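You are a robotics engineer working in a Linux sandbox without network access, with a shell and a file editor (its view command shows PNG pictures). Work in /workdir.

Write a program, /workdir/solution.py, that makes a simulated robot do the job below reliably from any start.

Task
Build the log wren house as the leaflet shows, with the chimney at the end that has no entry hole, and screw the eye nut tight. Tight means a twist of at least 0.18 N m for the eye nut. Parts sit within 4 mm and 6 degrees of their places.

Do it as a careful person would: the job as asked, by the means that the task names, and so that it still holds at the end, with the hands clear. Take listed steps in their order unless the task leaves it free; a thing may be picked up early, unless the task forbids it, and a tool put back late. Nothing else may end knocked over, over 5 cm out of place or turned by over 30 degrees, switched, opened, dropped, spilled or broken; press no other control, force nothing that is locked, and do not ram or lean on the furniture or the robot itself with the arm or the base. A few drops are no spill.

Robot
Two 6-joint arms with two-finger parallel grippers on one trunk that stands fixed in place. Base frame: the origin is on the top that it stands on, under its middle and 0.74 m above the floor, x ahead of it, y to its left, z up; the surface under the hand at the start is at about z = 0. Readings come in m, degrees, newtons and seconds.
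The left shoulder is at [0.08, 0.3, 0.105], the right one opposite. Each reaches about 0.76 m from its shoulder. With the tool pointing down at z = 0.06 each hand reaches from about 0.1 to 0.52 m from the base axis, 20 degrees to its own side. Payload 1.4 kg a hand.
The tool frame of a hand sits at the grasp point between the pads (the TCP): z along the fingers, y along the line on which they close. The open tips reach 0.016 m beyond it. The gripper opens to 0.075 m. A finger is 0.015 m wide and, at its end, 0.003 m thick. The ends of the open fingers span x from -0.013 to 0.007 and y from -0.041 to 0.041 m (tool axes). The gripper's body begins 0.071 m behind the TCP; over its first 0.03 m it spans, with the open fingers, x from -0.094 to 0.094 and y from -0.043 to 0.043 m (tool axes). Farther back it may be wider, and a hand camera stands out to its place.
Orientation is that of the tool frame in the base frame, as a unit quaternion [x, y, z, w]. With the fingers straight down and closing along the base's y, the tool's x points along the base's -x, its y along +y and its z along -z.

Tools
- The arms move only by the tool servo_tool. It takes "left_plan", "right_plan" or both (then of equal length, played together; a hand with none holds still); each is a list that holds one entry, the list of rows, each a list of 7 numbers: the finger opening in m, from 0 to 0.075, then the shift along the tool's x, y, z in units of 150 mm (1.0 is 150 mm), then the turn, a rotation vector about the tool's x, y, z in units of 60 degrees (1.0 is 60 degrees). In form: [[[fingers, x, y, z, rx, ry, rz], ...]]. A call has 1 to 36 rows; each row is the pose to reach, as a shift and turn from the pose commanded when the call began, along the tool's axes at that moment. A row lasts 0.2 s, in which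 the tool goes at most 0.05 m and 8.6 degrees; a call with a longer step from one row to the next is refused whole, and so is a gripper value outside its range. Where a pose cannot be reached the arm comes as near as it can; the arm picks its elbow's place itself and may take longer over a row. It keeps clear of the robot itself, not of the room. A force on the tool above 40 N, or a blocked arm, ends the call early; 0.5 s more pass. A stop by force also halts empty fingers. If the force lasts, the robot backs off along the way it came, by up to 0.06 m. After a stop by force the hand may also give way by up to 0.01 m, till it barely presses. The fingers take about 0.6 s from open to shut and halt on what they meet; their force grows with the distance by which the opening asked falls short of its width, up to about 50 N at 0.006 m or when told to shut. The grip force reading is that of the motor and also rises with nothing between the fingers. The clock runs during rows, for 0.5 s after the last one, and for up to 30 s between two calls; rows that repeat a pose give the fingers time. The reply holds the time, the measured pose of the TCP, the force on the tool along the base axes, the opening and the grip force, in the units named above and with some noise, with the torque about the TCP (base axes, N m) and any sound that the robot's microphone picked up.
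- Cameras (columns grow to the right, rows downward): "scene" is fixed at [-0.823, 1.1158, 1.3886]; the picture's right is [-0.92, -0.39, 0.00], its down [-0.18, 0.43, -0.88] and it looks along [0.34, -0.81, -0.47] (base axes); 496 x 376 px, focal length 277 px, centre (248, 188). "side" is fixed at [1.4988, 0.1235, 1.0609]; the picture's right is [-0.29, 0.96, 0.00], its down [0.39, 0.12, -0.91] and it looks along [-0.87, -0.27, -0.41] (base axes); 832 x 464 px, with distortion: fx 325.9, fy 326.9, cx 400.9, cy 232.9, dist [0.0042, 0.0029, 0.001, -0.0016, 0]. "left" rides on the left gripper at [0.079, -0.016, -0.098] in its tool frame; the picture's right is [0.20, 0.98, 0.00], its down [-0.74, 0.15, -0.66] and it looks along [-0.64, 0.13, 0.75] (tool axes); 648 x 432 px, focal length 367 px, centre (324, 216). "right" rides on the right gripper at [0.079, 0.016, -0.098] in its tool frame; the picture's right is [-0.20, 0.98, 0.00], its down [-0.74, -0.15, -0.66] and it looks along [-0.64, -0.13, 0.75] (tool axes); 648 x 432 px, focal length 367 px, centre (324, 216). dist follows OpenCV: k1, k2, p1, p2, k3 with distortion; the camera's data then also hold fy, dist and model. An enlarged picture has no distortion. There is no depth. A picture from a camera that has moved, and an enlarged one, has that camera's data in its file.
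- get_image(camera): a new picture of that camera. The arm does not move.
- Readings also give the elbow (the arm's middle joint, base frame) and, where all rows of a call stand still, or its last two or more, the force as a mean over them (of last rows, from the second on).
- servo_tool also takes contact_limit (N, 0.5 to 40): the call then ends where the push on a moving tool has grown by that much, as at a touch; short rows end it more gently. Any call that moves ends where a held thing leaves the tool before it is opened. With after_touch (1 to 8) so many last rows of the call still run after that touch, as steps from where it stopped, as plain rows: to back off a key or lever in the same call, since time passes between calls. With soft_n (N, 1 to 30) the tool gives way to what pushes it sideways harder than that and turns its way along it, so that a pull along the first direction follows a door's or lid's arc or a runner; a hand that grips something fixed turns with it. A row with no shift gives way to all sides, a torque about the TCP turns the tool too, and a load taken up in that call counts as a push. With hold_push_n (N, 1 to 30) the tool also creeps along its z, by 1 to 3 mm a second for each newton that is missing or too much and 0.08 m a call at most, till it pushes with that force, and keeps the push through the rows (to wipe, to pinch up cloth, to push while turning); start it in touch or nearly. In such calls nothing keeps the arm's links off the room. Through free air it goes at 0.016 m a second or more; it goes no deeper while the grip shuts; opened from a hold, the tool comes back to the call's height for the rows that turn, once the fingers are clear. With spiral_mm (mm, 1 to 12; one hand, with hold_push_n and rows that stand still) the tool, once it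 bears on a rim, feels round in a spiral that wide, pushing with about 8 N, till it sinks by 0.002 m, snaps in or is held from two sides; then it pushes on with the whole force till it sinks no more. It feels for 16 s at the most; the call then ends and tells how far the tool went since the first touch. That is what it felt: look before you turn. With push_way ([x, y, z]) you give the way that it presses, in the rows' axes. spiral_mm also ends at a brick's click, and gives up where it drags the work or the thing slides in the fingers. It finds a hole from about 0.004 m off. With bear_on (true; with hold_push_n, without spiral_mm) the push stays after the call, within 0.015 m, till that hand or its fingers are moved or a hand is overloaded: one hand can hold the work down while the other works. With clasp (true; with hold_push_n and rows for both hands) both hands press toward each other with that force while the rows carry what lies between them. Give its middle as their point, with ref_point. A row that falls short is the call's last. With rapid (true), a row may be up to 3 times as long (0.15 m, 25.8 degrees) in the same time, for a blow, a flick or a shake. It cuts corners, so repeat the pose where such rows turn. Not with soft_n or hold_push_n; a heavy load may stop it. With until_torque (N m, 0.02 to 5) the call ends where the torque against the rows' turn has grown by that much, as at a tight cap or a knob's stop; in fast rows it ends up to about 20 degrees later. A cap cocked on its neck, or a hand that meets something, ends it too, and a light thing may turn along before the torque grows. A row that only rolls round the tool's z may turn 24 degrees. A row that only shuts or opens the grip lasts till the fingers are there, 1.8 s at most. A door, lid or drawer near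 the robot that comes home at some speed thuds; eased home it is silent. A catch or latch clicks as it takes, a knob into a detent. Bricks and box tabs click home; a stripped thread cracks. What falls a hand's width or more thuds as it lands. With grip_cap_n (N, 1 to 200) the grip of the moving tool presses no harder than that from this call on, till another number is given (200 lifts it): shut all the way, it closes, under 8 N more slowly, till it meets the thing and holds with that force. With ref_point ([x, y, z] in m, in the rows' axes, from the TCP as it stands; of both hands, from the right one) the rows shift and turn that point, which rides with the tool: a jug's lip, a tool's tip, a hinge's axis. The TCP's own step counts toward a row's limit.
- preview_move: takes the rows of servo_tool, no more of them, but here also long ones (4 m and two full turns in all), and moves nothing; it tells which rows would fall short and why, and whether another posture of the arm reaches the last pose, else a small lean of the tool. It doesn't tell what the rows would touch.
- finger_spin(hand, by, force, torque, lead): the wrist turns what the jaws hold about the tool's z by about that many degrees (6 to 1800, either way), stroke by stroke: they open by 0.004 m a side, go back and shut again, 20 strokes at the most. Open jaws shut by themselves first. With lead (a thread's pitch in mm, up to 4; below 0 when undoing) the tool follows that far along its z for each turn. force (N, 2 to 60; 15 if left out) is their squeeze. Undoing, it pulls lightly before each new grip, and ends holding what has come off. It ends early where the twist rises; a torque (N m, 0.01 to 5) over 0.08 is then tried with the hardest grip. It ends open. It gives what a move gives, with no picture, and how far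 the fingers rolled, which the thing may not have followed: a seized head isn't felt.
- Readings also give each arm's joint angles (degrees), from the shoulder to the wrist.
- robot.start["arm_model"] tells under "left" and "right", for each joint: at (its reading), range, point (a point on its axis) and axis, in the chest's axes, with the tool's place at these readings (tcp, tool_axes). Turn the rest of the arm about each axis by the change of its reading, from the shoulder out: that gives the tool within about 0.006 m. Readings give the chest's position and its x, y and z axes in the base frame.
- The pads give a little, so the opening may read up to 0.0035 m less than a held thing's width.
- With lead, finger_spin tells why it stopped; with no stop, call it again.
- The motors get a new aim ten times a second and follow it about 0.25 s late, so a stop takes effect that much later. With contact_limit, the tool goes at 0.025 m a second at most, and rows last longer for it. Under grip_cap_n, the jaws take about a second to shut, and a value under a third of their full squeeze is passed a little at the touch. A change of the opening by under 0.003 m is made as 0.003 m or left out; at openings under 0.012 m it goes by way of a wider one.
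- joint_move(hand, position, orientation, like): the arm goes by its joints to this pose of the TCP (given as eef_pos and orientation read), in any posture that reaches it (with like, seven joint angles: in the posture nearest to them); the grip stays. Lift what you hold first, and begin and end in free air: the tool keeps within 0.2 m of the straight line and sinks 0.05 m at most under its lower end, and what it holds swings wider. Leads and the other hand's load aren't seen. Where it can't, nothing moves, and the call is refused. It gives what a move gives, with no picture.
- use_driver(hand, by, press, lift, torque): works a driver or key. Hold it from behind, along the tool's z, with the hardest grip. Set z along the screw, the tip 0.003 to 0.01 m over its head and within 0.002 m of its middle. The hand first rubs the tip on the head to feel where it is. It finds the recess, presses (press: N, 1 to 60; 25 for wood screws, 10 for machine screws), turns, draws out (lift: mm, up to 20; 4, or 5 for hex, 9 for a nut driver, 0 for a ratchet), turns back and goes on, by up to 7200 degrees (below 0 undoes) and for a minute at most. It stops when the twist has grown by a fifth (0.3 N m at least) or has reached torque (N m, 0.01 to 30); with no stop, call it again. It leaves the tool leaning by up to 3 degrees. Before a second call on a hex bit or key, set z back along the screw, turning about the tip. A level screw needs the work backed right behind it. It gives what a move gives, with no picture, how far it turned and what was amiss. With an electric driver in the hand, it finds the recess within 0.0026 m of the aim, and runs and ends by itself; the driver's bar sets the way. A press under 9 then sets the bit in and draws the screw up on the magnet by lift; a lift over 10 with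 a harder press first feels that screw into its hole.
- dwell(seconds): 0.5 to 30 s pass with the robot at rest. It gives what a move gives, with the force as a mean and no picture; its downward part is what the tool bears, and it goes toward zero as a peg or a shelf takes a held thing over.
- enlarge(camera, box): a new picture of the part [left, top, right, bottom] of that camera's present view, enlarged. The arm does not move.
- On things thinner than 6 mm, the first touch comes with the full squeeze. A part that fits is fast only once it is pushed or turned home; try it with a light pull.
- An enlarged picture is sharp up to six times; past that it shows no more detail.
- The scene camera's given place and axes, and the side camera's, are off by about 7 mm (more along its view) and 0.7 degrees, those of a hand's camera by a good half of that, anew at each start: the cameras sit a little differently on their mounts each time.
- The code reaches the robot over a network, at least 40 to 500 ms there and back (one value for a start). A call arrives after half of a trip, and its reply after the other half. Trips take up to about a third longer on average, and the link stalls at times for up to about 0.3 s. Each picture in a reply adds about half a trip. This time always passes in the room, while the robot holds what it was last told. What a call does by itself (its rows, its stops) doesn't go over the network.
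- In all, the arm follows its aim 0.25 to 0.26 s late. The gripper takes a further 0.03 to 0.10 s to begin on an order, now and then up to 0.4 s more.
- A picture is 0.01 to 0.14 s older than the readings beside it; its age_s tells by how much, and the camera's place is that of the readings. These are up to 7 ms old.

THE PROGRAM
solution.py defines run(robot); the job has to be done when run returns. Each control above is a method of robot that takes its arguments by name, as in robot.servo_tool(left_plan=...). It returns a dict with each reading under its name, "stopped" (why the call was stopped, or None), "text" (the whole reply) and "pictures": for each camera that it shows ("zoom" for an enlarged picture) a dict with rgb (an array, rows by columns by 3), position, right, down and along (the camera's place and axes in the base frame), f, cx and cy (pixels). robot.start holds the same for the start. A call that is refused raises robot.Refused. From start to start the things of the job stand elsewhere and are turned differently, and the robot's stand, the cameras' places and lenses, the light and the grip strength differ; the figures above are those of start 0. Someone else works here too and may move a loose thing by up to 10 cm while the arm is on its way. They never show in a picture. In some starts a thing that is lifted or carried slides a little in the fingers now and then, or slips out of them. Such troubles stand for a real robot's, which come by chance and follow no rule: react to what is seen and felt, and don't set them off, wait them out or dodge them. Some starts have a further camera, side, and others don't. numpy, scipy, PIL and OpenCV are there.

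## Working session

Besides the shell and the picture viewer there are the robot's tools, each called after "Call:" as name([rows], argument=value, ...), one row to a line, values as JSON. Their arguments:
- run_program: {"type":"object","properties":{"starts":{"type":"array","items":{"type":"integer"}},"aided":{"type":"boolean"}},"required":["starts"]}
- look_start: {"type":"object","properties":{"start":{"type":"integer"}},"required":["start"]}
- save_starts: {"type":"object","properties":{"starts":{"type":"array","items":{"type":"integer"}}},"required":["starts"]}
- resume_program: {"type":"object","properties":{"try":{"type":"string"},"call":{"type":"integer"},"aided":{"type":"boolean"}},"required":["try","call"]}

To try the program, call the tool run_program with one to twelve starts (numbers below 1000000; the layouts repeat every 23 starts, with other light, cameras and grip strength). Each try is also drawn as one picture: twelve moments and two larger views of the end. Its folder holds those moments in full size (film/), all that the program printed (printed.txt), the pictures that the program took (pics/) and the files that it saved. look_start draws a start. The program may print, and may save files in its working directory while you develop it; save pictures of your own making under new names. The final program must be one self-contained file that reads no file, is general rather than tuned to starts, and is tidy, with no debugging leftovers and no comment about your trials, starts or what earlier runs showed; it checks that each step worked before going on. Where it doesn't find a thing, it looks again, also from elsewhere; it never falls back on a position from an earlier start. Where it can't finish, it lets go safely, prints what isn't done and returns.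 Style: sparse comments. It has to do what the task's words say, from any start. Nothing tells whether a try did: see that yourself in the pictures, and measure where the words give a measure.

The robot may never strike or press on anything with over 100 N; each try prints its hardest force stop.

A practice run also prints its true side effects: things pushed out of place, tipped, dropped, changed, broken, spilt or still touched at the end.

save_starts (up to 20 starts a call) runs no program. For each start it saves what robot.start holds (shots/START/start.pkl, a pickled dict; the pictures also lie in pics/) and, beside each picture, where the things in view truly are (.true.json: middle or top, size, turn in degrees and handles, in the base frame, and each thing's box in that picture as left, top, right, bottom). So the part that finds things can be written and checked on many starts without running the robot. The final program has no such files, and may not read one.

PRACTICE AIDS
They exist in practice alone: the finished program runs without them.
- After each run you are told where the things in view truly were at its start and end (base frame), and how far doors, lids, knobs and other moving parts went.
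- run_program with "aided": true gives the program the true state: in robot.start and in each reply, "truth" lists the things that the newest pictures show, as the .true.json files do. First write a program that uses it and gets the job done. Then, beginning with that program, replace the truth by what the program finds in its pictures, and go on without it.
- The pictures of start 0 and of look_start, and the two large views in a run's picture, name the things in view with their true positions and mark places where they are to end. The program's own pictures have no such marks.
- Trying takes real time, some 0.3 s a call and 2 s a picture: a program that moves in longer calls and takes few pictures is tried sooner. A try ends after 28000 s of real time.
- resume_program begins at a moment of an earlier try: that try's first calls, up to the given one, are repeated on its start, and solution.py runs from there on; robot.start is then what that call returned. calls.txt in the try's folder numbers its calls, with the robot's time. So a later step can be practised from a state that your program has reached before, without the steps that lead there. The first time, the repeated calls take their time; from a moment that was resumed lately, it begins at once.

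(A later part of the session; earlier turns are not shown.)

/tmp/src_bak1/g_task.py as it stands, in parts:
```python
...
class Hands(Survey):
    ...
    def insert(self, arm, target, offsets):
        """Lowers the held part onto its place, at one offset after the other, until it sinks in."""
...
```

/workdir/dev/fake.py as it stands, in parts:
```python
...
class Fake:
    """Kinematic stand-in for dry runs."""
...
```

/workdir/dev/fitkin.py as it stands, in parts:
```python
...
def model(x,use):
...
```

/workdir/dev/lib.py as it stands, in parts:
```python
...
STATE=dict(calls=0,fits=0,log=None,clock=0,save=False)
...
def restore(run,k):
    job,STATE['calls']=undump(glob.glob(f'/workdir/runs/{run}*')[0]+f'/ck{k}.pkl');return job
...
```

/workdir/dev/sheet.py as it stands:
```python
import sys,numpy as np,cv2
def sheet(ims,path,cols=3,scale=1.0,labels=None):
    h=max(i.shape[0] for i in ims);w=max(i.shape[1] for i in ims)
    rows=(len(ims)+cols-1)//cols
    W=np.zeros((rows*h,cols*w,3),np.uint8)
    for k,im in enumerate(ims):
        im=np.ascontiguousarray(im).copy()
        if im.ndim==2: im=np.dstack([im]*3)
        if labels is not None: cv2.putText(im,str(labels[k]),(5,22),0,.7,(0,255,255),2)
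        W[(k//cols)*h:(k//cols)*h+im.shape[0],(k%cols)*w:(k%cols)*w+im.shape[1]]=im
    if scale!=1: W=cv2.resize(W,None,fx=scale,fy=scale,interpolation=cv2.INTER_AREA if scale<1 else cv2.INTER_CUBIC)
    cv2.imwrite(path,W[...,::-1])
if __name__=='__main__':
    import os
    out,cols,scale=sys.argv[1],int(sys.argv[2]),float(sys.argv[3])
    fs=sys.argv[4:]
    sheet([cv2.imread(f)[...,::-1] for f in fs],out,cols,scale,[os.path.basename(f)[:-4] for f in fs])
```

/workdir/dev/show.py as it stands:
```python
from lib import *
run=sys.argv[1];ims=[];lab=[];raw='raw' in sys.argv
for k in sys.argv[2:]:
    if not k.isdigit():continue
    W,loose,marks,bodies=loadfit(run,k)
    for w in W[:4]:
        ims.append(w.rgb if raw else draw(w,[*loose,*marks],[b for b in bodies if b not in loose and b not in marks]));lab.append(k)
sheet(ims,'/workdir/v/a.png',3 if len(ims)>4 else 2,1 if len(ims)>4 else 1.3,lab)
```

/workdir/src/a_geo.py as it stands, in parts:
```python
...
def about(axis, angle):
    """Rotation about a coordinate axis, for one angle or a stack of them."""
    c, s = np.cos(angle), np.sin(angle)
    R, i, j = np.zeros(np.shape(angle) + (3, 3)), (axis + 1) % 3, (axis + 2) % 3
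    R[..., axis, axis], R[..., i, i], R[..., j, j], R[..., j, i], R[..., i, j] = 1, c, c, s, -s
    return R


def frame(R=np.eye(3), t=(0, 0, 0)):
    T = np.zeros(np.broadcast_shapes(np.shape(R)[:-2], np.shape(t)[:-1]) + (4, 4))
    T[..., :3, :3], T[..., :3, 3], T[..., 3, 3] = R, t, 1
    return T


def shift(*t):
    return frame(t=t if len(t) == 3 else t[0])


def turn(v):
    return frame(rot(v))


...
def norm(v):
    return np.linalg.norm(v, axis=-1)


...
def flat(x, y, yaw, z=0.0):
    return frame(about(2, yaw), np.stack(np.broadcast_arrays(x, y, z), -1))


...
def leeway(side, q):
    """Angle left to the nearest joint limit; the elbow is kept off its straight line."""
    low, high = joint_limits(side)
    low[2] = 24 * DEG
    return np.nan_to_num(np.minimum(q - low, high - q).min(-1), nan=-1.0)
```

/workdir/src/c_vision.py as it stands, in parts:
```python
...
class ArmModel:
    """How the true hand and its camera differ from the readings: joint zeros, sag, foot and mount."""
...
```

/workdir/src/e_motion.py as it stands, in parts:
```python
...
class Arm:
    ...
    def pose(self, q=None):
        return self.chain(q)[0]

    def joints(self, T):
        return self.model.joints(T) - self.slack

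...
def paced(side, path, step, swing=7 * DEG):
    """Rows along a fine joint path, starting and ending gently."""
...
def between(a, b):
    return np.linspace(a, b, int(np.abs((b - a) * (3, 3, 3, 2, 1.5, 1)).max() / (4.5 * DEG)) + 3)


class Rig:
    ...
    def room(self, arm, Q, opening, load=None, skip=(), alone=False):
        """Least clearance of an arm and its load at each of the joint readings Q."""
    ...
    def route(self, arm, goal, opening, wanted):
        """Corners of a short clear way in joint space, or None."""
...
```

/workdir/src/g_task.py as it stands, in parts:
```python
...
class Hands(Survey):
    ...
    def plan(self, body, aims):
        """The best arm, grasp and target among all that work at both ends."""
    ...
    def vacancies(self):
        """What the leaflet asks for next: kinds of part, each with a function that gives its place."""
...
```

```bash
cd /workdir; awk -F'[] []' '$2>=255' runs/026_start13/log.txt | grep -E " fit |peck" | cut -c1-200 | head -50; python dev/show.py 026_start13 358 364
```

```text
[256 428s]  fit log 0.83 d=[0.52 0.22 0.12] [-0.06 -0.18 -0.15] |
[265 451s]  fit log 0.70 d=[-0.03 -0.2  -0.21] [ 0.08 -0.21  0.19] | marks 0.73 [-0.03  0.01 -0.01  0.01 -0.04 -0.12] [ 0.1   0.01  0.04  0.01  0.02 -0.1 ]
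[268 456s]   peck [-0.28  1.53  7.65] [0.36 0.28 7.5 ] [-1.01 -2.17  3.67] [0.07 0.12 0.25] [-0.05 -0.31 -0.37  0.04 -0.12 -0.16]
[271 459s]  fit log 0.70 d=[ 0.22 -0.01  0.16] [ 0.13  0.09 -0.02] | marks 0.74 [-0.03  0.09  0.04  0.02 -0.1  -0.07] [ 0.05  0.02  0.04  0.01  0.03 -0.06]
[274 464s]   peck [0.31 0.93 9.7 ] [-0.62 -0.65  7.62] [0.79 0.89 2.24] [ 0.78 -0.65  0.  ] [-0.07 -0.2  -0.77  1.05  0.1  -0.02]
[276 464s]  fit log 0.72 d=[-0.06  0.03  0.13] [0.48 0.16 0.  ] | marks 0.72 [ 0.1  -0.08 -0.08  0.04 -0.09 -0.  ] [-0.07 -0.1  -0.08  0.03  0.2  -0.34]
[279 467s]  fit log 0.72 d=[-0.16  0.04 -0.17] [0.24 0.07 0.01] | marks 0.73 [ 0.12  0.1   0.04 -0.02 -0.04 -0.01] [ 0.01  0.02  0.01 -0.    0.05 -0.07]
[282 473s]   peck [ 1.43 -0.25  8.96] [-1.31 -0.57  9.63] [0.26 0.77 1.83] [ 0.44 -0.73 -0.14] [-0.06 -0.51 -0.41  0.55  0.35  0.01]
[284 473s]  fit log 0.73 d=[ 0.29 -0.03  0.25] [ 0.42 -0.17 -0.01] | marks 0.72 [ 0.2  -0.1  -0.05  0.05 -0.09  0.04] [-0.1  -0.07 -0.09  0.02  0.19 -0.35]
[287 476s]  fit log 0.73 d=[-0.07  0.01 -0.1 ] [ 0.09 -0.04 -0.02] | marks 0.74 [ 0.08  0.1   0.04 -0.05  0.02  0.01] [-0.01  0.01  0.01 -0.01  0.06 -0.05]
[290 482s]   peck [0.76 1.07 7.84] [0.55 0.78 6.53] [-1.51 -0.88  3.26] [-0.05 -0.09 -0.12] [-0.13 -0.55  0.3  -0.16  0.1   0.01]
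[293 484s]  fit log 0.73 d=[ 0.01  0.04 -0.01] [ 0.04  0.03 -0.03] | marks 0.74 [-0.    0.08  0.03 -0.03 -0.04  0.03] [-0.03  0.02  0.02  0.03  0.04 -0.08]
[296 490s]   peck [0.92 1.13 8.81] [-0.86  0.63  9.04] [-1.48 -2.12  2.13] [ 0.13  0.05 -0.16] [-0.02 -0.57 -0.19 -0.04 -0.14  0.2 ]
[298 490s]  fit log 0.71 d=[ 0.28 -0.13  0.5 ] [-0.51  0.33  0.06] | marks 0.73 [-0.04 -0.16 -0.   -0.05 -0.03 -0.08] [ 0.05 -0.06  0.15  0.   -0.05  0.06]
[301 493s]  fit log 0.74 d=[-0.16  0.06  0.22] [ 0.02  1.08 -0.02] | marks 0.75 [-0.02  0.09  0.04 -0.05 -0.02 -0.01] [-0.03  0.02  0.03  0.05  0.01 -0.05]
[304 499s]   peck [ 0.6  -0.43  8.82] [0.38 1.48 6.89] [-0.3  -0.38  3.29] [ 0.4  -0.11 -0.07] [ 0.07 -0.35 -0.37  0.41 -0.15  0.1 ]
[307 501s]  fit log 0.73 d=[-0.05  0.05 -0.01] [ 0.12  0.08 -0.  ] | marks 0.74 [ 0.17  0.06  0.02 -0.03 -0.01  0.03] [-0.05  0.02  0.01  0.04 -0.   -0.06]
[310 506s]   peck [-0.04  0.24  8.87] [0.91 0.96 6.96] [-0.65 -1.54  2.91] [ 0.13 -0.01 -0.02] [ 0.06 -0.44 -0.14 -0.   -0.08  0.08]
[313 508s]  fit log 0.73 d=[-0.   -0.02  0.04] [0.1  0.04 0.03] | marks 0.75 [ 0.15  0.06  0.02 -0.04 -0.    0.01] [-0.04  0.02  0.01  0.03  0.03 -0.06]
[316 514s]   peck [0.12 0.59 9.35] [0.47 0.91 6.33] [-0.65 -1.31  3.09] [0.25 0.06 0.07] [ 0.05 -0.43 -0.17  0.11 -0.2   0.02]
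[319 516s]  fit log 0.73 d=[0.05 0.01 0.01] [ 0.03 -0.02 -0.06] | marks 0.75 [ 0.01  0.06  0.03 -0.01 -0.06 -0.03] [-0.06  0.03  0.03  0.01  0.   -0.03]
[322 522s]   peck [-0.25  1.06  9.56] [-0.62 -0.5   9.52] [1.01 0.85 2.28] [ 0.89 -0.48  0.02] [-0.04 -0.45 -0.72  1.02 -0.12  0.05]
[324 522s]  fit log 0.73 d=[-0.03  0.07  0.07] [ 0.78  0.1  -0.03] | marks 0.73 [-0.1  -0.23 -0.04  0.04 -0.12 -0.01] [-0.09 -0.03  0.    0.02  0.04 -0.1 ]
[327 526s]  fit log 0.72 d=[-0.05 -0.05 -0.06] [0.06 0.11 0.  ] | marks 0.74 [ 0.15  0.06  0.01 -0.08 -0.02  0.01] [-0.05  0.01 -0.    0.01  0.01 -0.04]
[330 531s]   peck [1.2  0.53 9.49] [-1.09 -0.9   9.27] [1.81 0.88 1.81] [ 0.65 -0.68 -0.11] [ 0.1  -0.69 -0.13  0.66  0.16  0.18]
[332 531s]  fit log 0.73 d=[0.07 0.05 0.03] [ 0.56 -0.09  0.01] | marks 0.74 [-0.01 -0.21 -0.1   0.04  0.04 -0.07] [-0.06  0.05 -0.05  0.04 -0.   -0.05]
[335 534s]  fit log 0.74 d=[ 0.02 -0.01  0.01] [ 0.08  0.01 -0.02] | marks 0.75 [-0.03  0.05  0.02 -0.03 -0.05 -0.01] [-0.07  0.01  0.01  0.01  0.01 -0.03]
[338 540s]   peck [0.77 0.42 9.53] [0.52 1.22 6.41] [-0.87  0.14  0.52] [ 0.23 -0.22 -0.23] [-0.09 -0.74  0.87 -0.46  0.03  0.13]
[340 540s]  fit log 0.72 d=[-0.    0.03 -0.02] [-0.01 -0.05 -0.01] | marks 0.74 [ 0.02 -0.08 -0.03  0.01 -0.1  -0.03] [-0.11  0.04 -0.01 -0.04  0.04 -0.06]
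[343 543s]  fit log 0.72 d=[-0.2  -0.04  0.12] [0.04 0.25 0.08] | marks 0.75 [-0.12  0.01  0.01 -0.02  0.01  0.06] [-0.07  0.02  0.03 -0.02  0.01  0.01]
[346 548s]   peck [0.11 1.23 8.94] [-1.78 -2.21 10.  ] [0.26 0.63 2.77] [ 0.59 -0.09 -0.11] [-0.01 -0.74 -0.26  0.31 -0.29  0.16]
[348 548s]  fit log 0.70 d=[0.25 0.01 0.02] [-0.03 -0.21 -0.08] | marks 0.74 [-0.18 -0.26  0.02 -0.01 -0.05 -0.04] [-0.23 -0.04 -0.05 -0.1   0.14 -0.25]
[351 552s]  fit log 0.73 d=[-0.23  0.1  -0.35] [ 0.    0.03 -0.04] | marks 0.74 [ 0.11  0.05  0.   -0.07  0.04  0.02] [-0.07  0.01 -0.   -0.    0.01 -0.02]
[354 557s]   peck [1.28 0.54 8.95] [-1.73 -2.56  9.51] [1.55 0.71 1.81] [ 0.43 -0.95  0.11] [-0.01 -0.45 -0.46  0.63  0.54 -0.15]
[356 557s]  fit log 0.74 d=[ 0.12 -0.07  0.18] [ 0.37 -0.03  0.03] | marks 0.74 [ 0.06 -0.22 -0.08  0.09  0.06 -0.05] [-0.08  0.03 -0.03  0.03 -0.   -0.04]
[359 560s]  fit log 0.73 d=[-0.02 -0.01  0.02] [0.04 0.04 0.02] | marks 0.75 [-0.11  0.03  0.01 -0.01 -0.02 -0.02] [-0.07  0.01  0.02 -0.01 -0.    0.01]
[362 566s]   peck [0.27 0.42 9.61] [-0.24  0.44  8.26] [0.08 0.66 2.89] [ 0.51 -0.44  0.11] [-0.1  -0.64 -0.28  0.6   0.09 -0.17]
[364 566s]  fit log 0.73 d=[-0.06  0.07 -0.05] [-0.09  0.   -0.05] | marks 0.73 [-0.08 -0.24 -0.05  0.08 -0.05 -0.  ] [-0.1  -0.01 -0.03  0.02  0.04 -0.11]Traceback (most recent call last):
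  File "/workdir/dev/show.py", line 5, in <module>
    W,loose,marks,bodies=loadfit(run,k)
                         ~~~~~~~^^^^^^^
  File "/workdir/dev/lib.py", line 44, in loadfit
    W,loose,marks,bodies=undump(glob.glob(f'/workdir/runs/{run}*')[0]+f'/fit{k}.pkl')
                         ~~~~~~^^^^^^^^^^^^^^^^^^^^^^^^^^^^^^^^^^^^^^^^^^^^^^^^^^^^^^
  File "/workdir/dev/lib.py", line 42, in undump
    def undump(f):return U(open(f,'rb')).load()
                           ~~~~^^^^^^^^
FileNotFoundError: [Errno 2] No such file or directory: '/workdir/runs/026_start13/fit358.pkl'
```

View /workdir/v/a.png

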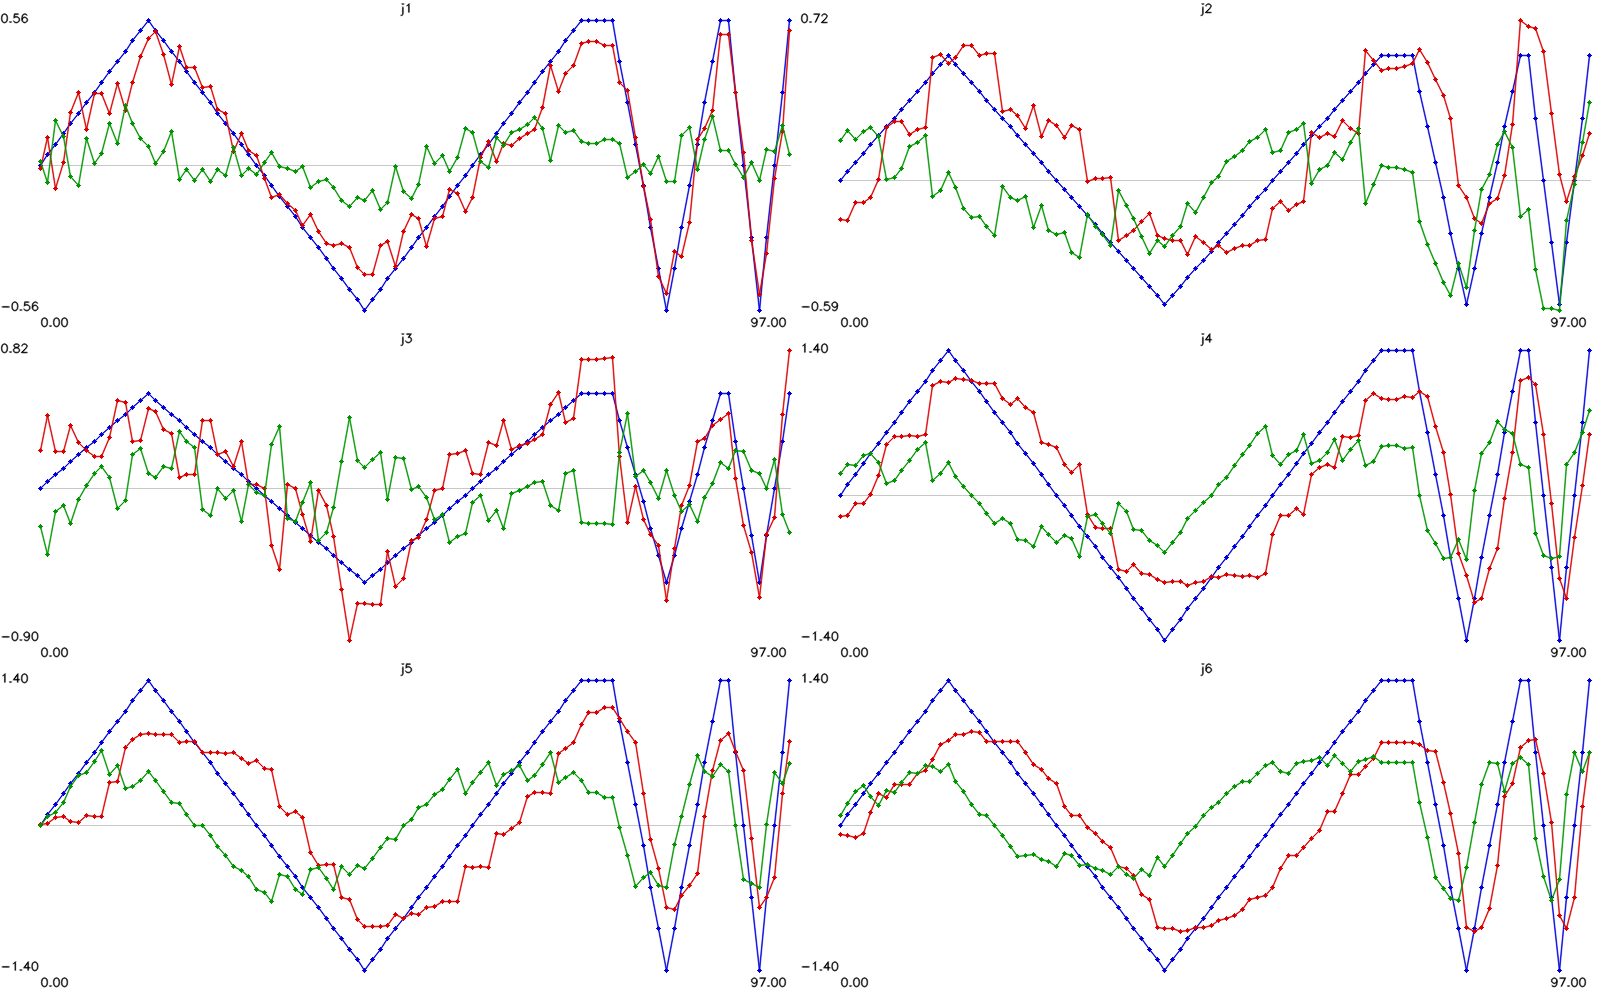

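```bash
cd /workdir; sed -n '/CHECKPOINT/,$p' runs/026_start0/log.txt | grep -v -E "CHECKP|  guess|settle|peck|misfit| fit " | cut -c1-200 | head -40; echo; tail -32 runs/026_start0/log.txt | head -14| cut -c1-200
```

```text
[52 86s] PLAN 0 log [0.31 0.17 0.01] 2.54 left [-11.   0.   7.] lean 0.00 roll 0.00 [280.51 -25.96  27.9 ] [-60.11  34.06  79.73  63.48   1.12  31.38]
[60 129s] grip log 20.20 [-0.16 -1.48  1.  ]
[77 152s] PLACED log 0 0.73 [280.91 -25.16  27.59]
[77 152s] PLAN 1 log [0.43 0.16 0.01] 4.29 left [-25.   0.   7.] lean 0.00 roll 0.00 [390.6  -25.73  27.9 ] [-47.6   48.66  54.82  73.78   1.16  43.76]
[84 168s] grip log 20.20 [-0.22  0.06  0.21]
[101 186s] PLACED log 0 0.72 [391.54 -26.28  27.75]
[101 186s] PLAN 2 log [0.38 0.18 0.01] 2.07 left [-11.   0.   7.] lean 0.00 roll 0.00 [336.84  28.41  39.2 ] [-42.7   30.91  82.19  64.29   1.04 -41.44]
[108 196s] grip log 20.00 [-0.5  -0.5  -0.24]
[125 220s] PLACED log 0 0.74 [334.11  28.6   39.2 ]
[125 220s] PLAN 3 log [0.19 0.14 0.01] 2.36 right [-10.82   0.     9.08] lean 10.00 roll 0.00 [334.61 -81.29  39.19] [ 37.56  17.59 101.2   53.85  -4.    37.16]
[134 237s] grip log 20.20 [0.69 0.39 1.25]
[151 263s] PLACED log 0 0.77 [333.54 -81.39  39.34]
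[151 263s] PLAN 4 log [0.24 0.18 0.01] 1.83 left [-11.   0.   7.] lean 0.00 roll 0.00 [279.03 -26.83  50.5 ] [-60.44  33.2   75.7   68.28   1.12  31.19]
[154 268s] LOST log [239.33 179.75  11.06]
[154 268s] SETBACK it is not where it was
[161 276s] PLAN 4 log [0.32 0.19 0.01] 2.19 left [-11.   0.   7.] lean 0.00 roll 0.00 [279.03 -26.83  50.5 ] [-60.44  33.2   75.7   68.28   1.12  31.19]
[168 285s] grip log 20.20 [ 0.85 -0.29  0.11]
[193 315s] PLACED log 1 0.65 [278.34 -24.72  54.38]
[193 315s] SETBACK it does not sit
[193 315s] PLAN 4 log [ 0.28 -0.02  0.05] 0.63 right [-11.   0.   7.] lean 0.00 roll 0.00 [279.13 -26.54  50.5 ] [ 53.63  24.26  90.    66.24   2.24 -36.04]
[198 330s] LOST log [279.78 -25.64  54.38]
[198 330s] SETBACK it is not where it was
[259 437s] PLAN 4 log [ 0.33 -0.22  0.01] 2.08 right [-11.   0.   7.] lean 0.00 roll 0.00 [279.13 -26.54  50.5 ] [ 53.63  24.26  90.    66.24   2.24 -36.04]
[267 452s] grip log 20.20 [-0.37  0.19  1.06]
[278 472s] STOPPED servo_tool stopped in row 5 (right hand): the force on the tool passed its limit at 44 N (the readings are from after the stop); the commanded pose is now the measured one
[278 472s]   TEXT stops so far: 1, the hardest at 44 N
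[278 472s]   TEXT stopped in row 5 (right hand): the force on the tool passed its limit at 44 N (the readings are from after the stop); the commanded pose is now the measured one
[278 472s] SETBACK stopped in row 5 (right hand): the force on the tool passed its limit at 44 N (the readings are from after the stop); the commanded pose is now the measured one
[278 472s] Traceback (most recent call last):
  File "solution.py", line 6, in run
    job=Hands(robot);job.survey();checkpoint(job);build(job,16)
                                                  ~~~~~^^^^^^^^
  File "/workdir/dev/mech.py", line 20, in build
    try:job.place(arm,aim)
        ~~~~~~~~~^^^^^^^^^
  File "/workdir/src/g_task.py", line 163, in place
    if self.lower(arm, aim() @ shift(offset)):
       ~~~~~~~~~~^^^^^^^^^^^^^^^^^^^^^^^^^^^^
  File "/workdir/src/g_task.py", line 129, in lower
    self.steer(arm, point, *put(target, miss + np.outer([engage, engage - 8 * MM], EZ)))

[259 437s]   guess log (0, 0) 0.02 [ 454.23 -158.62   10.55]
[259 437s]   guess log (0, 0) 0.02 [ 434.55 -222.08   10.55]
[259 437s]   guess log (0, 0) 0.02 [ 441.5  -199.57   10.55]
[259 437s] PLAN 4 log [ 0.33 -0.22  0.01] 2.08 right [-11.   0.   7.] lean 0.00 roll 0.00 [279.13 -26.54  50.5 ] [ 53.63  24.26  90.    66.24   2.24 -36.04]
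[263 446s]  fit plain 0.61 d=[-3.48 -0.2   0.01] [-0.   -0.03  0.13] log 0.78 d=[1.34 1.01 0.26] [ 0.03 -0.07  1.31] |0.78 0.80 0.79 0.77 0.69 0.65
[267 452s] grip log 20.20 [-0.37  0.19  1.06]
[269 454s]  fit log 0.81 d=[-0.58 -0.23  1.2 ] [ 0.11  0.16 -0.16] |
[275 466s]  fit log 0.69 d=[ 0.23  0.02 -0.34] [ 0.64 -0.11  0.19] | marks 0.60 [ 0.31 -0.    0.04  0.06  0.15  0.07] [-0.15  0.08  0.07 -0.05 -0.09 -0.03]
[278 472s] STOPPED servo_tool stopped in row 5 (right hand): the force on the tool passed its limit at 44 N (the readings are from after the stop); the commanded pose is now the measured one
[278 472s]   TEXT stops so far: 1, the hardest at 44 N
[278 472s]   TEXT stopped in row 5 (right hand): the force on the tool passed its limit at 44 N (the readings are from after the stop); the commanded pose is now the measured one
[278 472s] SETBACK stopped in row 5 (right hand): the force on the tool passed its limit at 44 N (the readings are from after the stop); the commanded pose is now the measured one
[278 472s] Traceback (most recent call last):
  File "solution.py", line 6, in run
```

```bash
cd /workdir; sed -n '/CHECKPOINT/,$p' runs/026_start4/log.txt | grep -v -E "CHECKP|  guess|settle|peck|grip log| fit " | cut -c1-150 | awk '/misfit/{l=$0;next}{if(l&&/SETBACK|PLAN/)print l; l=""; print}' | head -60
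```

```text
[52 90s] PLAN 0 log [0.33 0.18 0.01] 2.65 left [-11.   0.   7.] lean 0.00 roll 0.00 [280.26 -24.09  27.9 ] [-59.04  35.    78.47  65.72   0.2   34.05]
[77 153s] PLACED log 0 0.81 [280.46 -24.77  28.11]
[77 153s]   misfit [ 0.83  0.31 -0.24  0.83  0.29  0.65] [-1.82  0.47  0.01]
[77 153s] PLAN 1 log [0.39 0.18 0.01] 4.25 left [-10.82   0.     9.08] lean 10.00 roll 0.00 [390.16 -24.02  27.9 ] [-45.33  43.81  62.75  65.35  -6.86
[101 187s] PLACED log 0 0.75 [392.04 -24.08  27.8 ]
[101 187s]   misfit [-0.77 -0.77 -0.01 -0.77 -0.63 -0.2 ] [ 0.17 -0.1  -0.07]
[101 187s] PLAN 2 log [0.26 0.19 0.01] 2.13 left [-11.   0.   7.] lean 0.00 roll 0.00 [337.16  30.83  39.2 ] [-41.63  32.36  80.35  66.66   0.14 -38.8
[133 228s] PLACED log 1 0.80 [336.03  29.83  39.42]
[133 228s]   misfit [-0.63  0.58  0.15 -0.63  0.9   0.29] [-0.28  0.07 -0.16]
[133 228s] PLAN 3 log [0.44 0.19 0.01] 3.58 left [-10.82   0.     9.08] lean 10.00 roll 0.00 [335.87 -79.44  39.2 ] [-54.49  46.25  55.64  71.23   8.2
[165 280s] PLACED log 1 0.76 [334.29 -80.65  39.11]
[165 280s]   misfit [-0.14  0.7  -0.12 -0.14  0.26 -0.1 ] [-0.56  0.01  0.23]
[165 280s] PLAN 4 log [0.11 0.13 0.01] 2.10 right [-11.   0.   7.] lean 0.00 roll 0.00 [279.3  -25.72  50.51] [ 57.84  22.51  91.97  61.52  -2.32 -34.
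[170 299s] LOST log [106.72 135.5   10.67]
[170 299s] SETBACK it is not where it was
[171 300s]   TEXT right hand out of reach, approached as far as the arm can: row 3 (row 3: the arm would meet the other arm; short by 0.004 m and 0.0 
[176 309s] PLAN 4 log [0.13 0.04 0.01] 1.86 right [-11.   0.   7.] lean 0.00 roll 0.00 [279.3  -25.72  50.51] [ 57.84  22.51  91.97  61.52  -2.32 -34.
[200 340s] PLACED log 0 0.78 [281.15 -25.1   50.88]
[200 340s]   misfit [ 0.32 -1.04  0.31  0.32 -0.98  0.43] [ 1.18  0.07 -0.03]
[200 340s] PLAN 5 log [0.53 0.24 0.01] 4.14 left [-10.82   0.     9.08] lean 10.00 roll 0.00 [390.14 -25.75  50.51] [-45.57  44.08  57.16  70.73  -6.8
[232 390s] PLACED log 1 0.81 [390.75 -25.65  50.52]
[232 390s]   misfit [-0.73 -0.92  0.08 -0.73 -0.88 -0.05] [ 0.77 -0.07 -0.02]
[232 390s] PLAN 6 log [ 0.32 -0.22  0.01] 2.22 right [-11.   0.   7.] lean 0.00 roll 0.00 [335.19 -79.81  61.82] [38.24 21.46 90.84 63.73 -2.2  36.56]
[266 439s] PLACED log 1 0.78 [334.04 -79.82  62.15]
[266 439s]   misfit [ 0.51 -0.32  0.43  0.51 -0.1   0.23] [ 0.   -0.11 -0.11]
[266 439s] PLAN 7 log [ 0.37 -0.23  0.01] 2.80 right [-11.   0.   7.] lean 0.00 roll 0.00 [335.6   29.96  61.81] [49.66 39.72 62.65 73.44 -2.11 47.88]
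[292 484s] PLACED log 0 0.74 [333.74  30.37  61.89]
[292 484s]   misfit [ 0.56 -0.19  0.34  0.56 -0.2  -0.2 ] [ 1.06 -0.28  0.01]
[292 484s] PLAN 8 log [ 0.44 -0.22  0.01] 2.06 right [-11.   0.   7.] lean 0.00 roll 0.00 [278.89 -24.04  73.12] [ 57.96  22.06  87.26  66.55  -2.22 -
[314 520s] PLACED log 0 0.77 [278.24 -25.17  73.9 ]
[314 520s]   misfit [-0.24  1.08  0.74 -0.24  0.87  0.82] [0.84 0.04 0.11]
[314 520s] PLAN 9 log [ 0.25 -0.23  0.01] 3.25 right [-10.82   0.     9.08] lean 10.00 roll 0.00 [389.22 -24.94  73.11] [ 42.75  31.38  72.5   65.15  
[336 556s] PLACED log 0 0.73 [388.15 -24.86  73.68]
[336 556s]   misfit [0.1  1.12 0.53 0.1  1.21 0.62] [ 0.55  0.04 -0.05]
[336 556s] PLAN 10 log [ 0.15 -0.17  0.01] 2.13 right [-11.   0.   7.] lean 0.00 roll 0.00 [334.06 -79.57  84.42] [38.39 20.78 86.59 68.6  -2.18 36.21
[338 562s] STOPPED servo_tool stopped in row 13 (right hand): the force on the tool passed its limit at 50 N (the readings are from after the stop); t
[338 562s]   TEXT stops so far: 1, the hardest at 50 N
[338 562s]   TEXT stopped in row 13 (right hand): the force on the tool passed its limit at 50 N (the readings are from after the stop); the commanded
[338 562s] SETBACK stopped in row 13 (right hand): the force on the tool passed its limit at 50 N (the readings are from after the stop); the commande
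[339 563s]   TEXT stops so far: 1, the hardest at 50 N
[340 564s]   TEXT stops so far: 1, the hardest at 50 N
[341 568s]   TEXT stops so far: 1, the hardest at 50 N
[343 569s]   TEXT stops so far: 1, the hardest at 50 N
[344 572s]   TEXT stops so far: 1, the hardest at 50 N
[345 572s] PLAN 10 log [ 0.15 -0.17  0.01] 2.14 right [-11.   0.   7.] lean 0.00 roll 0.00 [334.06 -79.57  84.42] [38.39 20.78 86.59 68.6  -2.18 36.21
[346 573s]   TEXT stops so far: 1, the hardest at 50 N
[347 575s]   TEXT stops so far: 1, the hardest at 50 N
[349 576s]   TEXT stops so far: 1, the hardest at 50 N
[350 578s]   TEXT stops so far: 1, the hardest at 50 N
[351 580s]   TEXT stops so far: 1, the hardest at 50 N
[352 581s]   TEXT stops so far: 1, the hardest at 50 N
[353 583s]   TEXT stops so far: 1, the hardest at 50 N
[355 585s]   TEXT stops so far: 1, the hardest at 50 N
[356 590s]   TEXT stops so far: 1, the hardest at 50 N
[357 591s]   TEXT stops so far: 1, the hardest at 50 N
[358 594s]   TEXT stops so far: 1, the hardest at 50 N
[361 596s]   TEXT stops so far: 1, the hardest at 50 N
[362 598s]   TEXT stops so far: 1, the hardest at 50 N
[363 600s]   TEXT stops so far: 1, the hardest at 50 N
[364 603s]   TEXT stops so far: 1, the hardest at 50 N
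```

```bash
cd /workdir; sed -n '330,342p' runs/026_start4/calls.txt | cut -c1-260; ls runs/026_start4/film runs/026_start4/ck*; cat > /tmp/t.py <<'EOF'
import sys;sys.path.insert(0,'/workdir/dev')
from mech import *
from fake import Fake
STATE['robot']=Fake()
job=restore('026_start4',336)
arm=job.arms[-1];print(arm.q/DEG,job.arms[1].q/DEG,job.arms[1].pose()[:3,3])
b=min([b for b in job.bodies if b.kind=='log'],key=lambda b:norm(b.pose[:2,3]-(.15,-.17)))
c,arm,k,aim=job.plan(b,[a for _,a in job.vacancies()])
goal=arm.model.joints(shift(0,0,.045)@b.pose@HOLDS['log'].reaches[k]);print(goal/DEG)
C=job.route(arm,goal,OPEN,ROOM);print(np.array(C)/DEG)
rows=np.array([q for a,b in zip(C,C[1:]) for q in paced(arm.side,between(a,b),40*MM)])
for q,r in zip(rows,job.room(arm,rows,OPEN)):print(q/DEG,arm.pose(q)[:3,3]*1e3,round(r*1e3))
EOF
python /tmp/t.py
```

```text
330 551.4 s servo_tool
331 551.6 s get_image
332 551.8 s enlarge
333 553.9 s servo_tool
334 555.9 s servo_tool
335 556.0 s get_image
336 556.2 s enlarge
337 559.0 s joint_move
338 562.0 s servo_tool
339 563.3 s servo_tool
340 564.3 s joint_move
341 567.9 s servo_tool
342 568.0 s get_image
runs/026_start4/ck101.pkl
runs/026_start4/ck133.pkl
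runs/026_start4/ck165.pkl
runs/026_start4/ck200.pkl
runs/026_start4/ck232.pkl
runs/026_start4/ck266.pkl
runs/026_start4/ck292.pkl
runs/026_start4/ck314.pkl
runs/026_start4/ck336.pkl
runs/026_start4/ck52.pkl
runs/026_start4/ck77.pkl

runs/026_start4/film:
00_0s.png
01_26s.png
02_53s.png
03_85s.png
04_143s.png
05_180s.png
06_242s.png
07_306s.png
08_381s.png
09_474s.png
10_590s.png
11_692s.png
[ 42.92  32.19  65.08  71.9    5.17 -48.34] [ -1.69   3.35 100.49  82.97 -47.19  78.99] [0.31 0.2  0.15]
[ 69.77 -20.2  134.27  61.94  -2.08 -37.77]
[[ 42.98  32.04  65.49  71.62   5.   -48.23]
 [ 48.84   9.33  92.25  62.84  -1.14 -44.71]
 [ 55.5   -4.14 105.08  57.92  -0.83 -41.43]
 [ 69.77 -20.2  134.27  61.94  -2.08 -37.77]]
[ 44.01  28.07  70.17  70.08   3.92 -47.61] [375.97 -40.26 113.11] -5
[ 45.92  20.64  78.92  67.21   1.91 -46.46] [353.11 -51.66 122.09] 6
[ 47.83  13.25  87.63  64.35  -0.08 -45.32] [330.28 -65.45 127.19] 15
[ 48.84   9.33  92.25  62.84  -1.14 -44.71] [318.34 -73.64 128.27] 15
[ 50.51   5.96  95.46  61.61  -1.06 -43.89] [304.57 -73.88 131.36] 5
[ 53.73  -0.56 101.67  59.23  -0.91 -42.3 ] [278.48 -76.21 135.1 ] 16
[ 55.5   -4.14 105.08  57.92  -0.83 -41.43] [264.54 -78.44 135.89] 29
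[ 56.81  -5.62 107.76  58.29  -0.95 -41.09] [252.06 -85.31 129.09] 36
[ 59.27  -8.39 112.8   58.99  -1.16 -40.46] [229.57 -99.69 116.32] 21
[ 62.58 -12.1  119.55  59.92  -1.45 -39.61] [ 201.69 -121.73   99.3 ] 27
[ 65.9  -15.85 126.36  60.85  -1.74 -38.76] [ 176.57 -146.75   82.31] 37
[ 68.42 -18.68 131.51  61.56  -1.97 -38.12] [ 159.77 -167.24   69.57] 31
[ 69.77 -20.2  134.27  61.94  -2.08 -37.77] [ 151.58 -178.71   62.78] 25
```

```bash
cd /workdir; awk -F'[] []' '$2>=170 && $2<=198' runs/026_start0/log.txt | cut -c1-180; rm v/a.png; python dev/show.py 026_start0 189 193
```

```text
[170 287s]  fit log 0.73 d=[-0.68 -0.37 -0.32] [-0.2   0.46 -0.38] |
[176 297s]  fit log 0.71 d=[ 0.58 -0.01  0.8 ] [-0.21 -0.63  0.18] | marks 0.77 [-0.16 -0.01 -0.    0.03 -0.05  0.  ] [0. 0. 0. 0. 0. 0.]
[179 303s]   peck [-0.06  1.29  8.28] [ 0.2  -0.9   8.88] [-0.07  0.52  0.36] [ 0.57 -0.7   0.09] [-0.1  -0.38 -0.08  0.24 -0.13 -0.09]
[181 303s]  fit log 0.70 d=[0.37 0.1  0.6 ] [ 0.07 -0.27  0.22] | marks 0.71 [-0.06 -0.03 -0.03  0.05  0.07 -0.04] [0. 0. 0. 0. 0. 0.]
[181 303s]   misfit [ 0.61 -0.09  2.22  0.63 -0.79  0.26] [ 0.52 -1.02  0.37]
[184 305s]  fit log 0.76 d=[0.21 0.17 0.32] [ 0.16 -0.17  0.01] | marks 0.74 [0.01 0.07 0.05 0.01 0.02 0.01] [0. 0. 0. 0. 0. 0.]
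[187 311s]   peck [ 0.65 -0.27  9.58] [-0.51 -0.52  8.1 ] [ 0.06  0.49 -0.08] [ 0.32 -0.7  -0.02] [ 0.02 -0.58  0.2  -0.1   0.08 -0.06]
[189 311s]  fit log 0.70 d=[-0.06 -0.24 -0.13] [0.24 0.05 0.13] | marks 0.72 [-0.01 -0.03  0.02 -0.    0.16 -0.1 ] [0. 0. 0. 0. 0. 0.]
[189 311s]   misfit [-0.03  0.08  1.17 -0.02 -0.3   0.03] [ 0.36 -0.59  0.2 ]
[193 315s]  fit log 0.65 d=[1.78 0.64 3.88] [-0.91 -2.24  0.61] | marks 0.78 [-0.01  0.1   0.06 -0.04  0.01  0.02] [0. 0. 0. 0. 0. 0.]
[193 315s] PLACED log 1 0.65 [278.34 -24.72  54.38]
[193 315s]   misfit [1.78 1.33 6.02 1.87 0.27 1.74] [-0.91 -2.23  0.53]
[193 315s] SETBACK it does not sit
[193 315s] PLAN 4 log [ 0.28 -0.02  0.05] 0.63 right [-11.   0.   7.] lean 0.00 roll 0.00 [279.13 -26.54  50.5 ] [ 53.63  24.26  90.    66.24   2.24 -36.04]
[198 330s]  fit roof 0.63 d=[-0.37  7.64 -0.1 ] [-0.08 -0.01 -0.38] log 0.71 d=[-7.69  0.74 -0.12] [ 0.   -0.08  0.39] |0.66 0.35
[198 330s] LOST log [279.78 -25.64  54.38]
[198 330s] SETBACK it is not where it was
```

View /workdir/v/a.png

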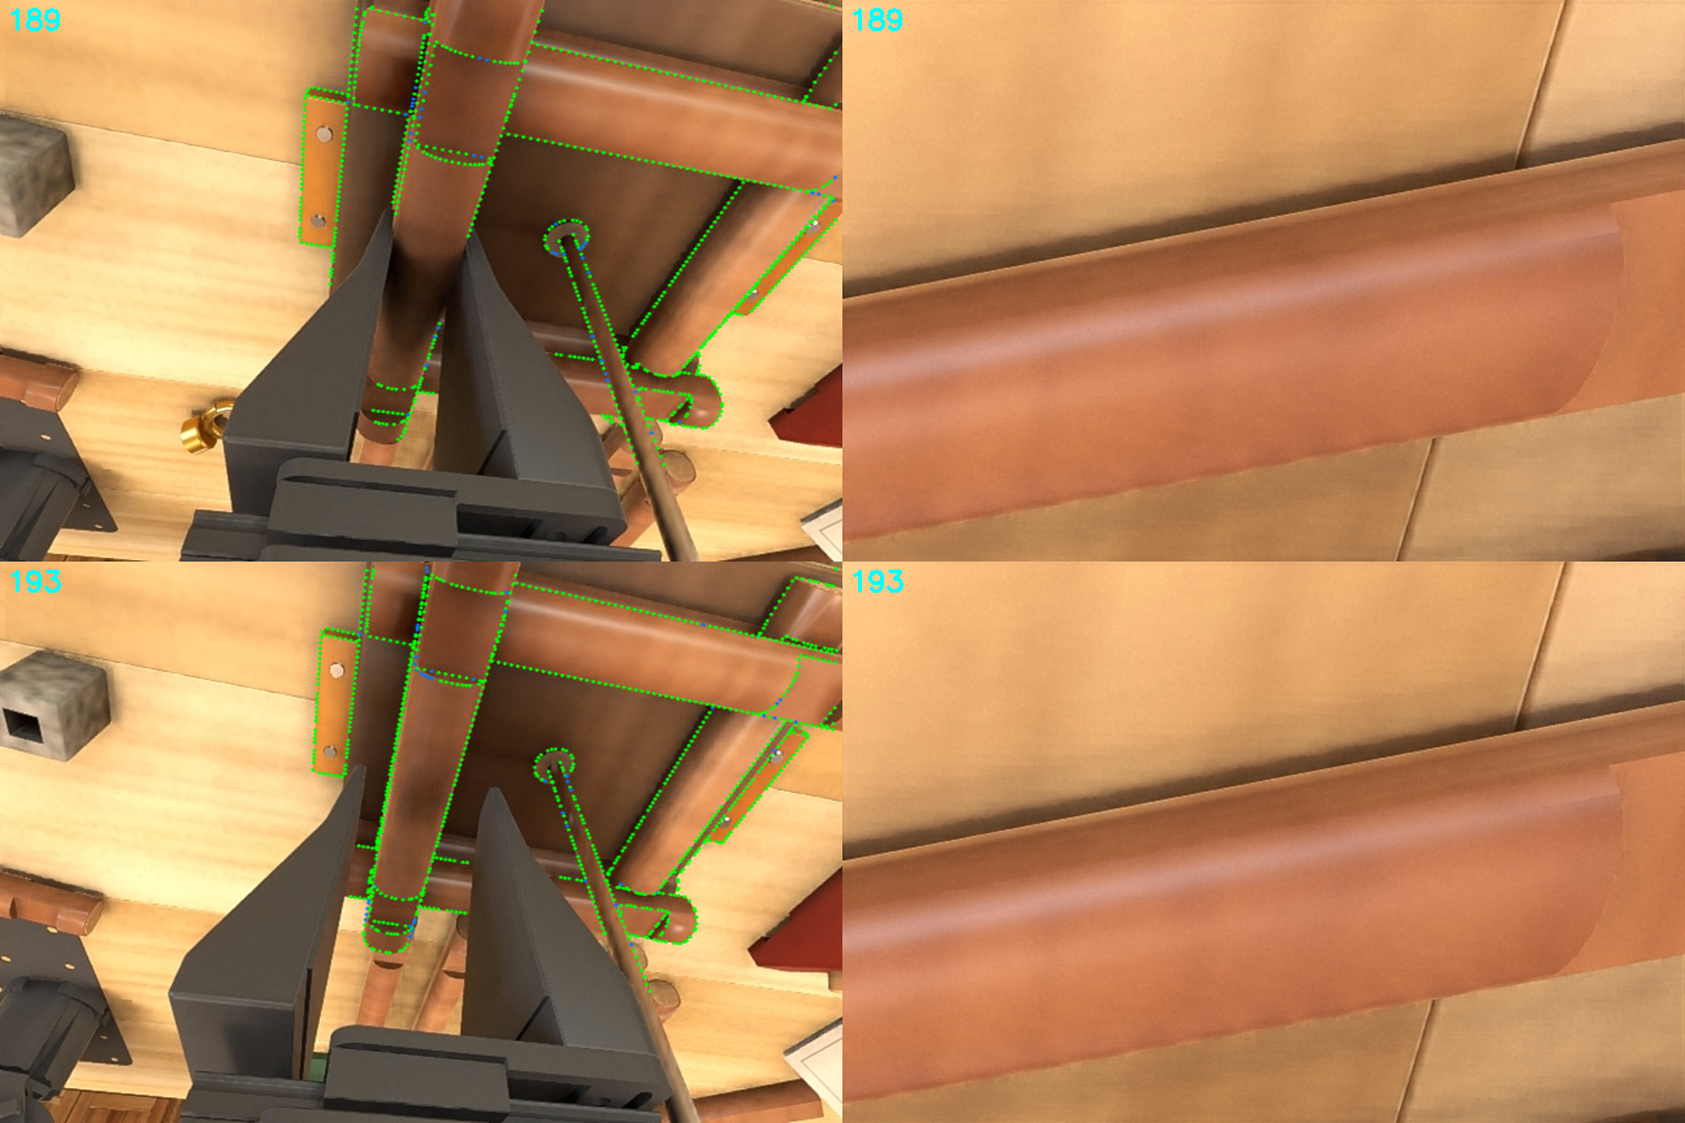

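```bash
cd /workdir; cat > /tmp/t.py <<'EOF'
import sys;sys.path.insert(0,'/workdir/dev')
from lib import *
for by in (.025,-.025):
  for z in (.175,.185,.195,.21):
    m=ArmModel(1);yaws=np.arange(-180,180,15)
    out=[]
    for y in yaws:
        best=None
        for lean in range(0,40,2):
            T=np.array([shift(.3355,by,z)@turn(about(2,a*DEG)[1]*lean*DEG)@flat(0,0,y*DEG)@frame(DOWN) for a in range(0,360,15)])
            if leeway(1,m.joints(T)).max()>1*DEG:best=lean;break
        out.append(best)
    print(by,z,' '.join(f'{o if o is not None else "-":>3}' for o in out))
print(' '*11,' '.join(f'{y:>3}' for y in yaws))
for y in (-150,-120,-90,-45,0,30,60):print(y,m.joints(flat(.3355,.025,y*DEG,.195)@frame(DOWN))/DEG)
EOF
python /tmp/t.py
```

```text
0.025 0.175  30   4   4   6   6   8   8  10  10  10  10  10   8   8   6   6   4   4  32   -   -   -   -   -
0.025 0.185  30   6   6   6   8  10  10  10  12  12  12  10  10  10   8   6   6   6  32   -   -   -   -   -
0.025 0.195  30   6   8   8  10  10  12  12  14  14  14  12  12  10  10   8   8   6  32   -   -   -   -   -
0.025 0.21   -  10  10  12  12  14  14  16  16  16  16  16  14  14  12  12  10  10   -   -   -   -   -   -
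-0.025 0.175  26   6   8   8  10  12  12  14  14  14  14  12  12  10  10   8   6  10   -   -   -   -   -   -
-0.025 0.185  26   8  10  10  12  14  14  16  16  16  16  14  14  12  10  10   8  12   -   -   -   -   -   -
-0.025 0.195  26  10  10  12  14  14  16  16  18  18  18  16  16  14  12  12  10  12   -   -   -   -   -   -
-0.025 0.21  26  12  14  14  16  18  18  20  20  20  20  18  18  16  14  14  12  14   -   -   -   -   -   -
            -180 -165 -150 -135 -120 -105 -90 -75 -60 -45 -30 -15   0  15  30  45  60  75  90 105 120 135 150 165
-150 [-51.45  27.99  52.46  98.14  -0.67  98.56]
-120 [-51.08  36.32  38.95 103.39  -0.67  68.92]
-90 [nan nan nan nan nan nan]
-45 [nan nan nan nan nan nan]
0 [nan nan nan nan nan nan]
30 [-38.96  36.15  39.52 103.15  -0.75 -68.96]
60 [-38.6   27.9   52.85  98.    -0.75 -98.59]
```

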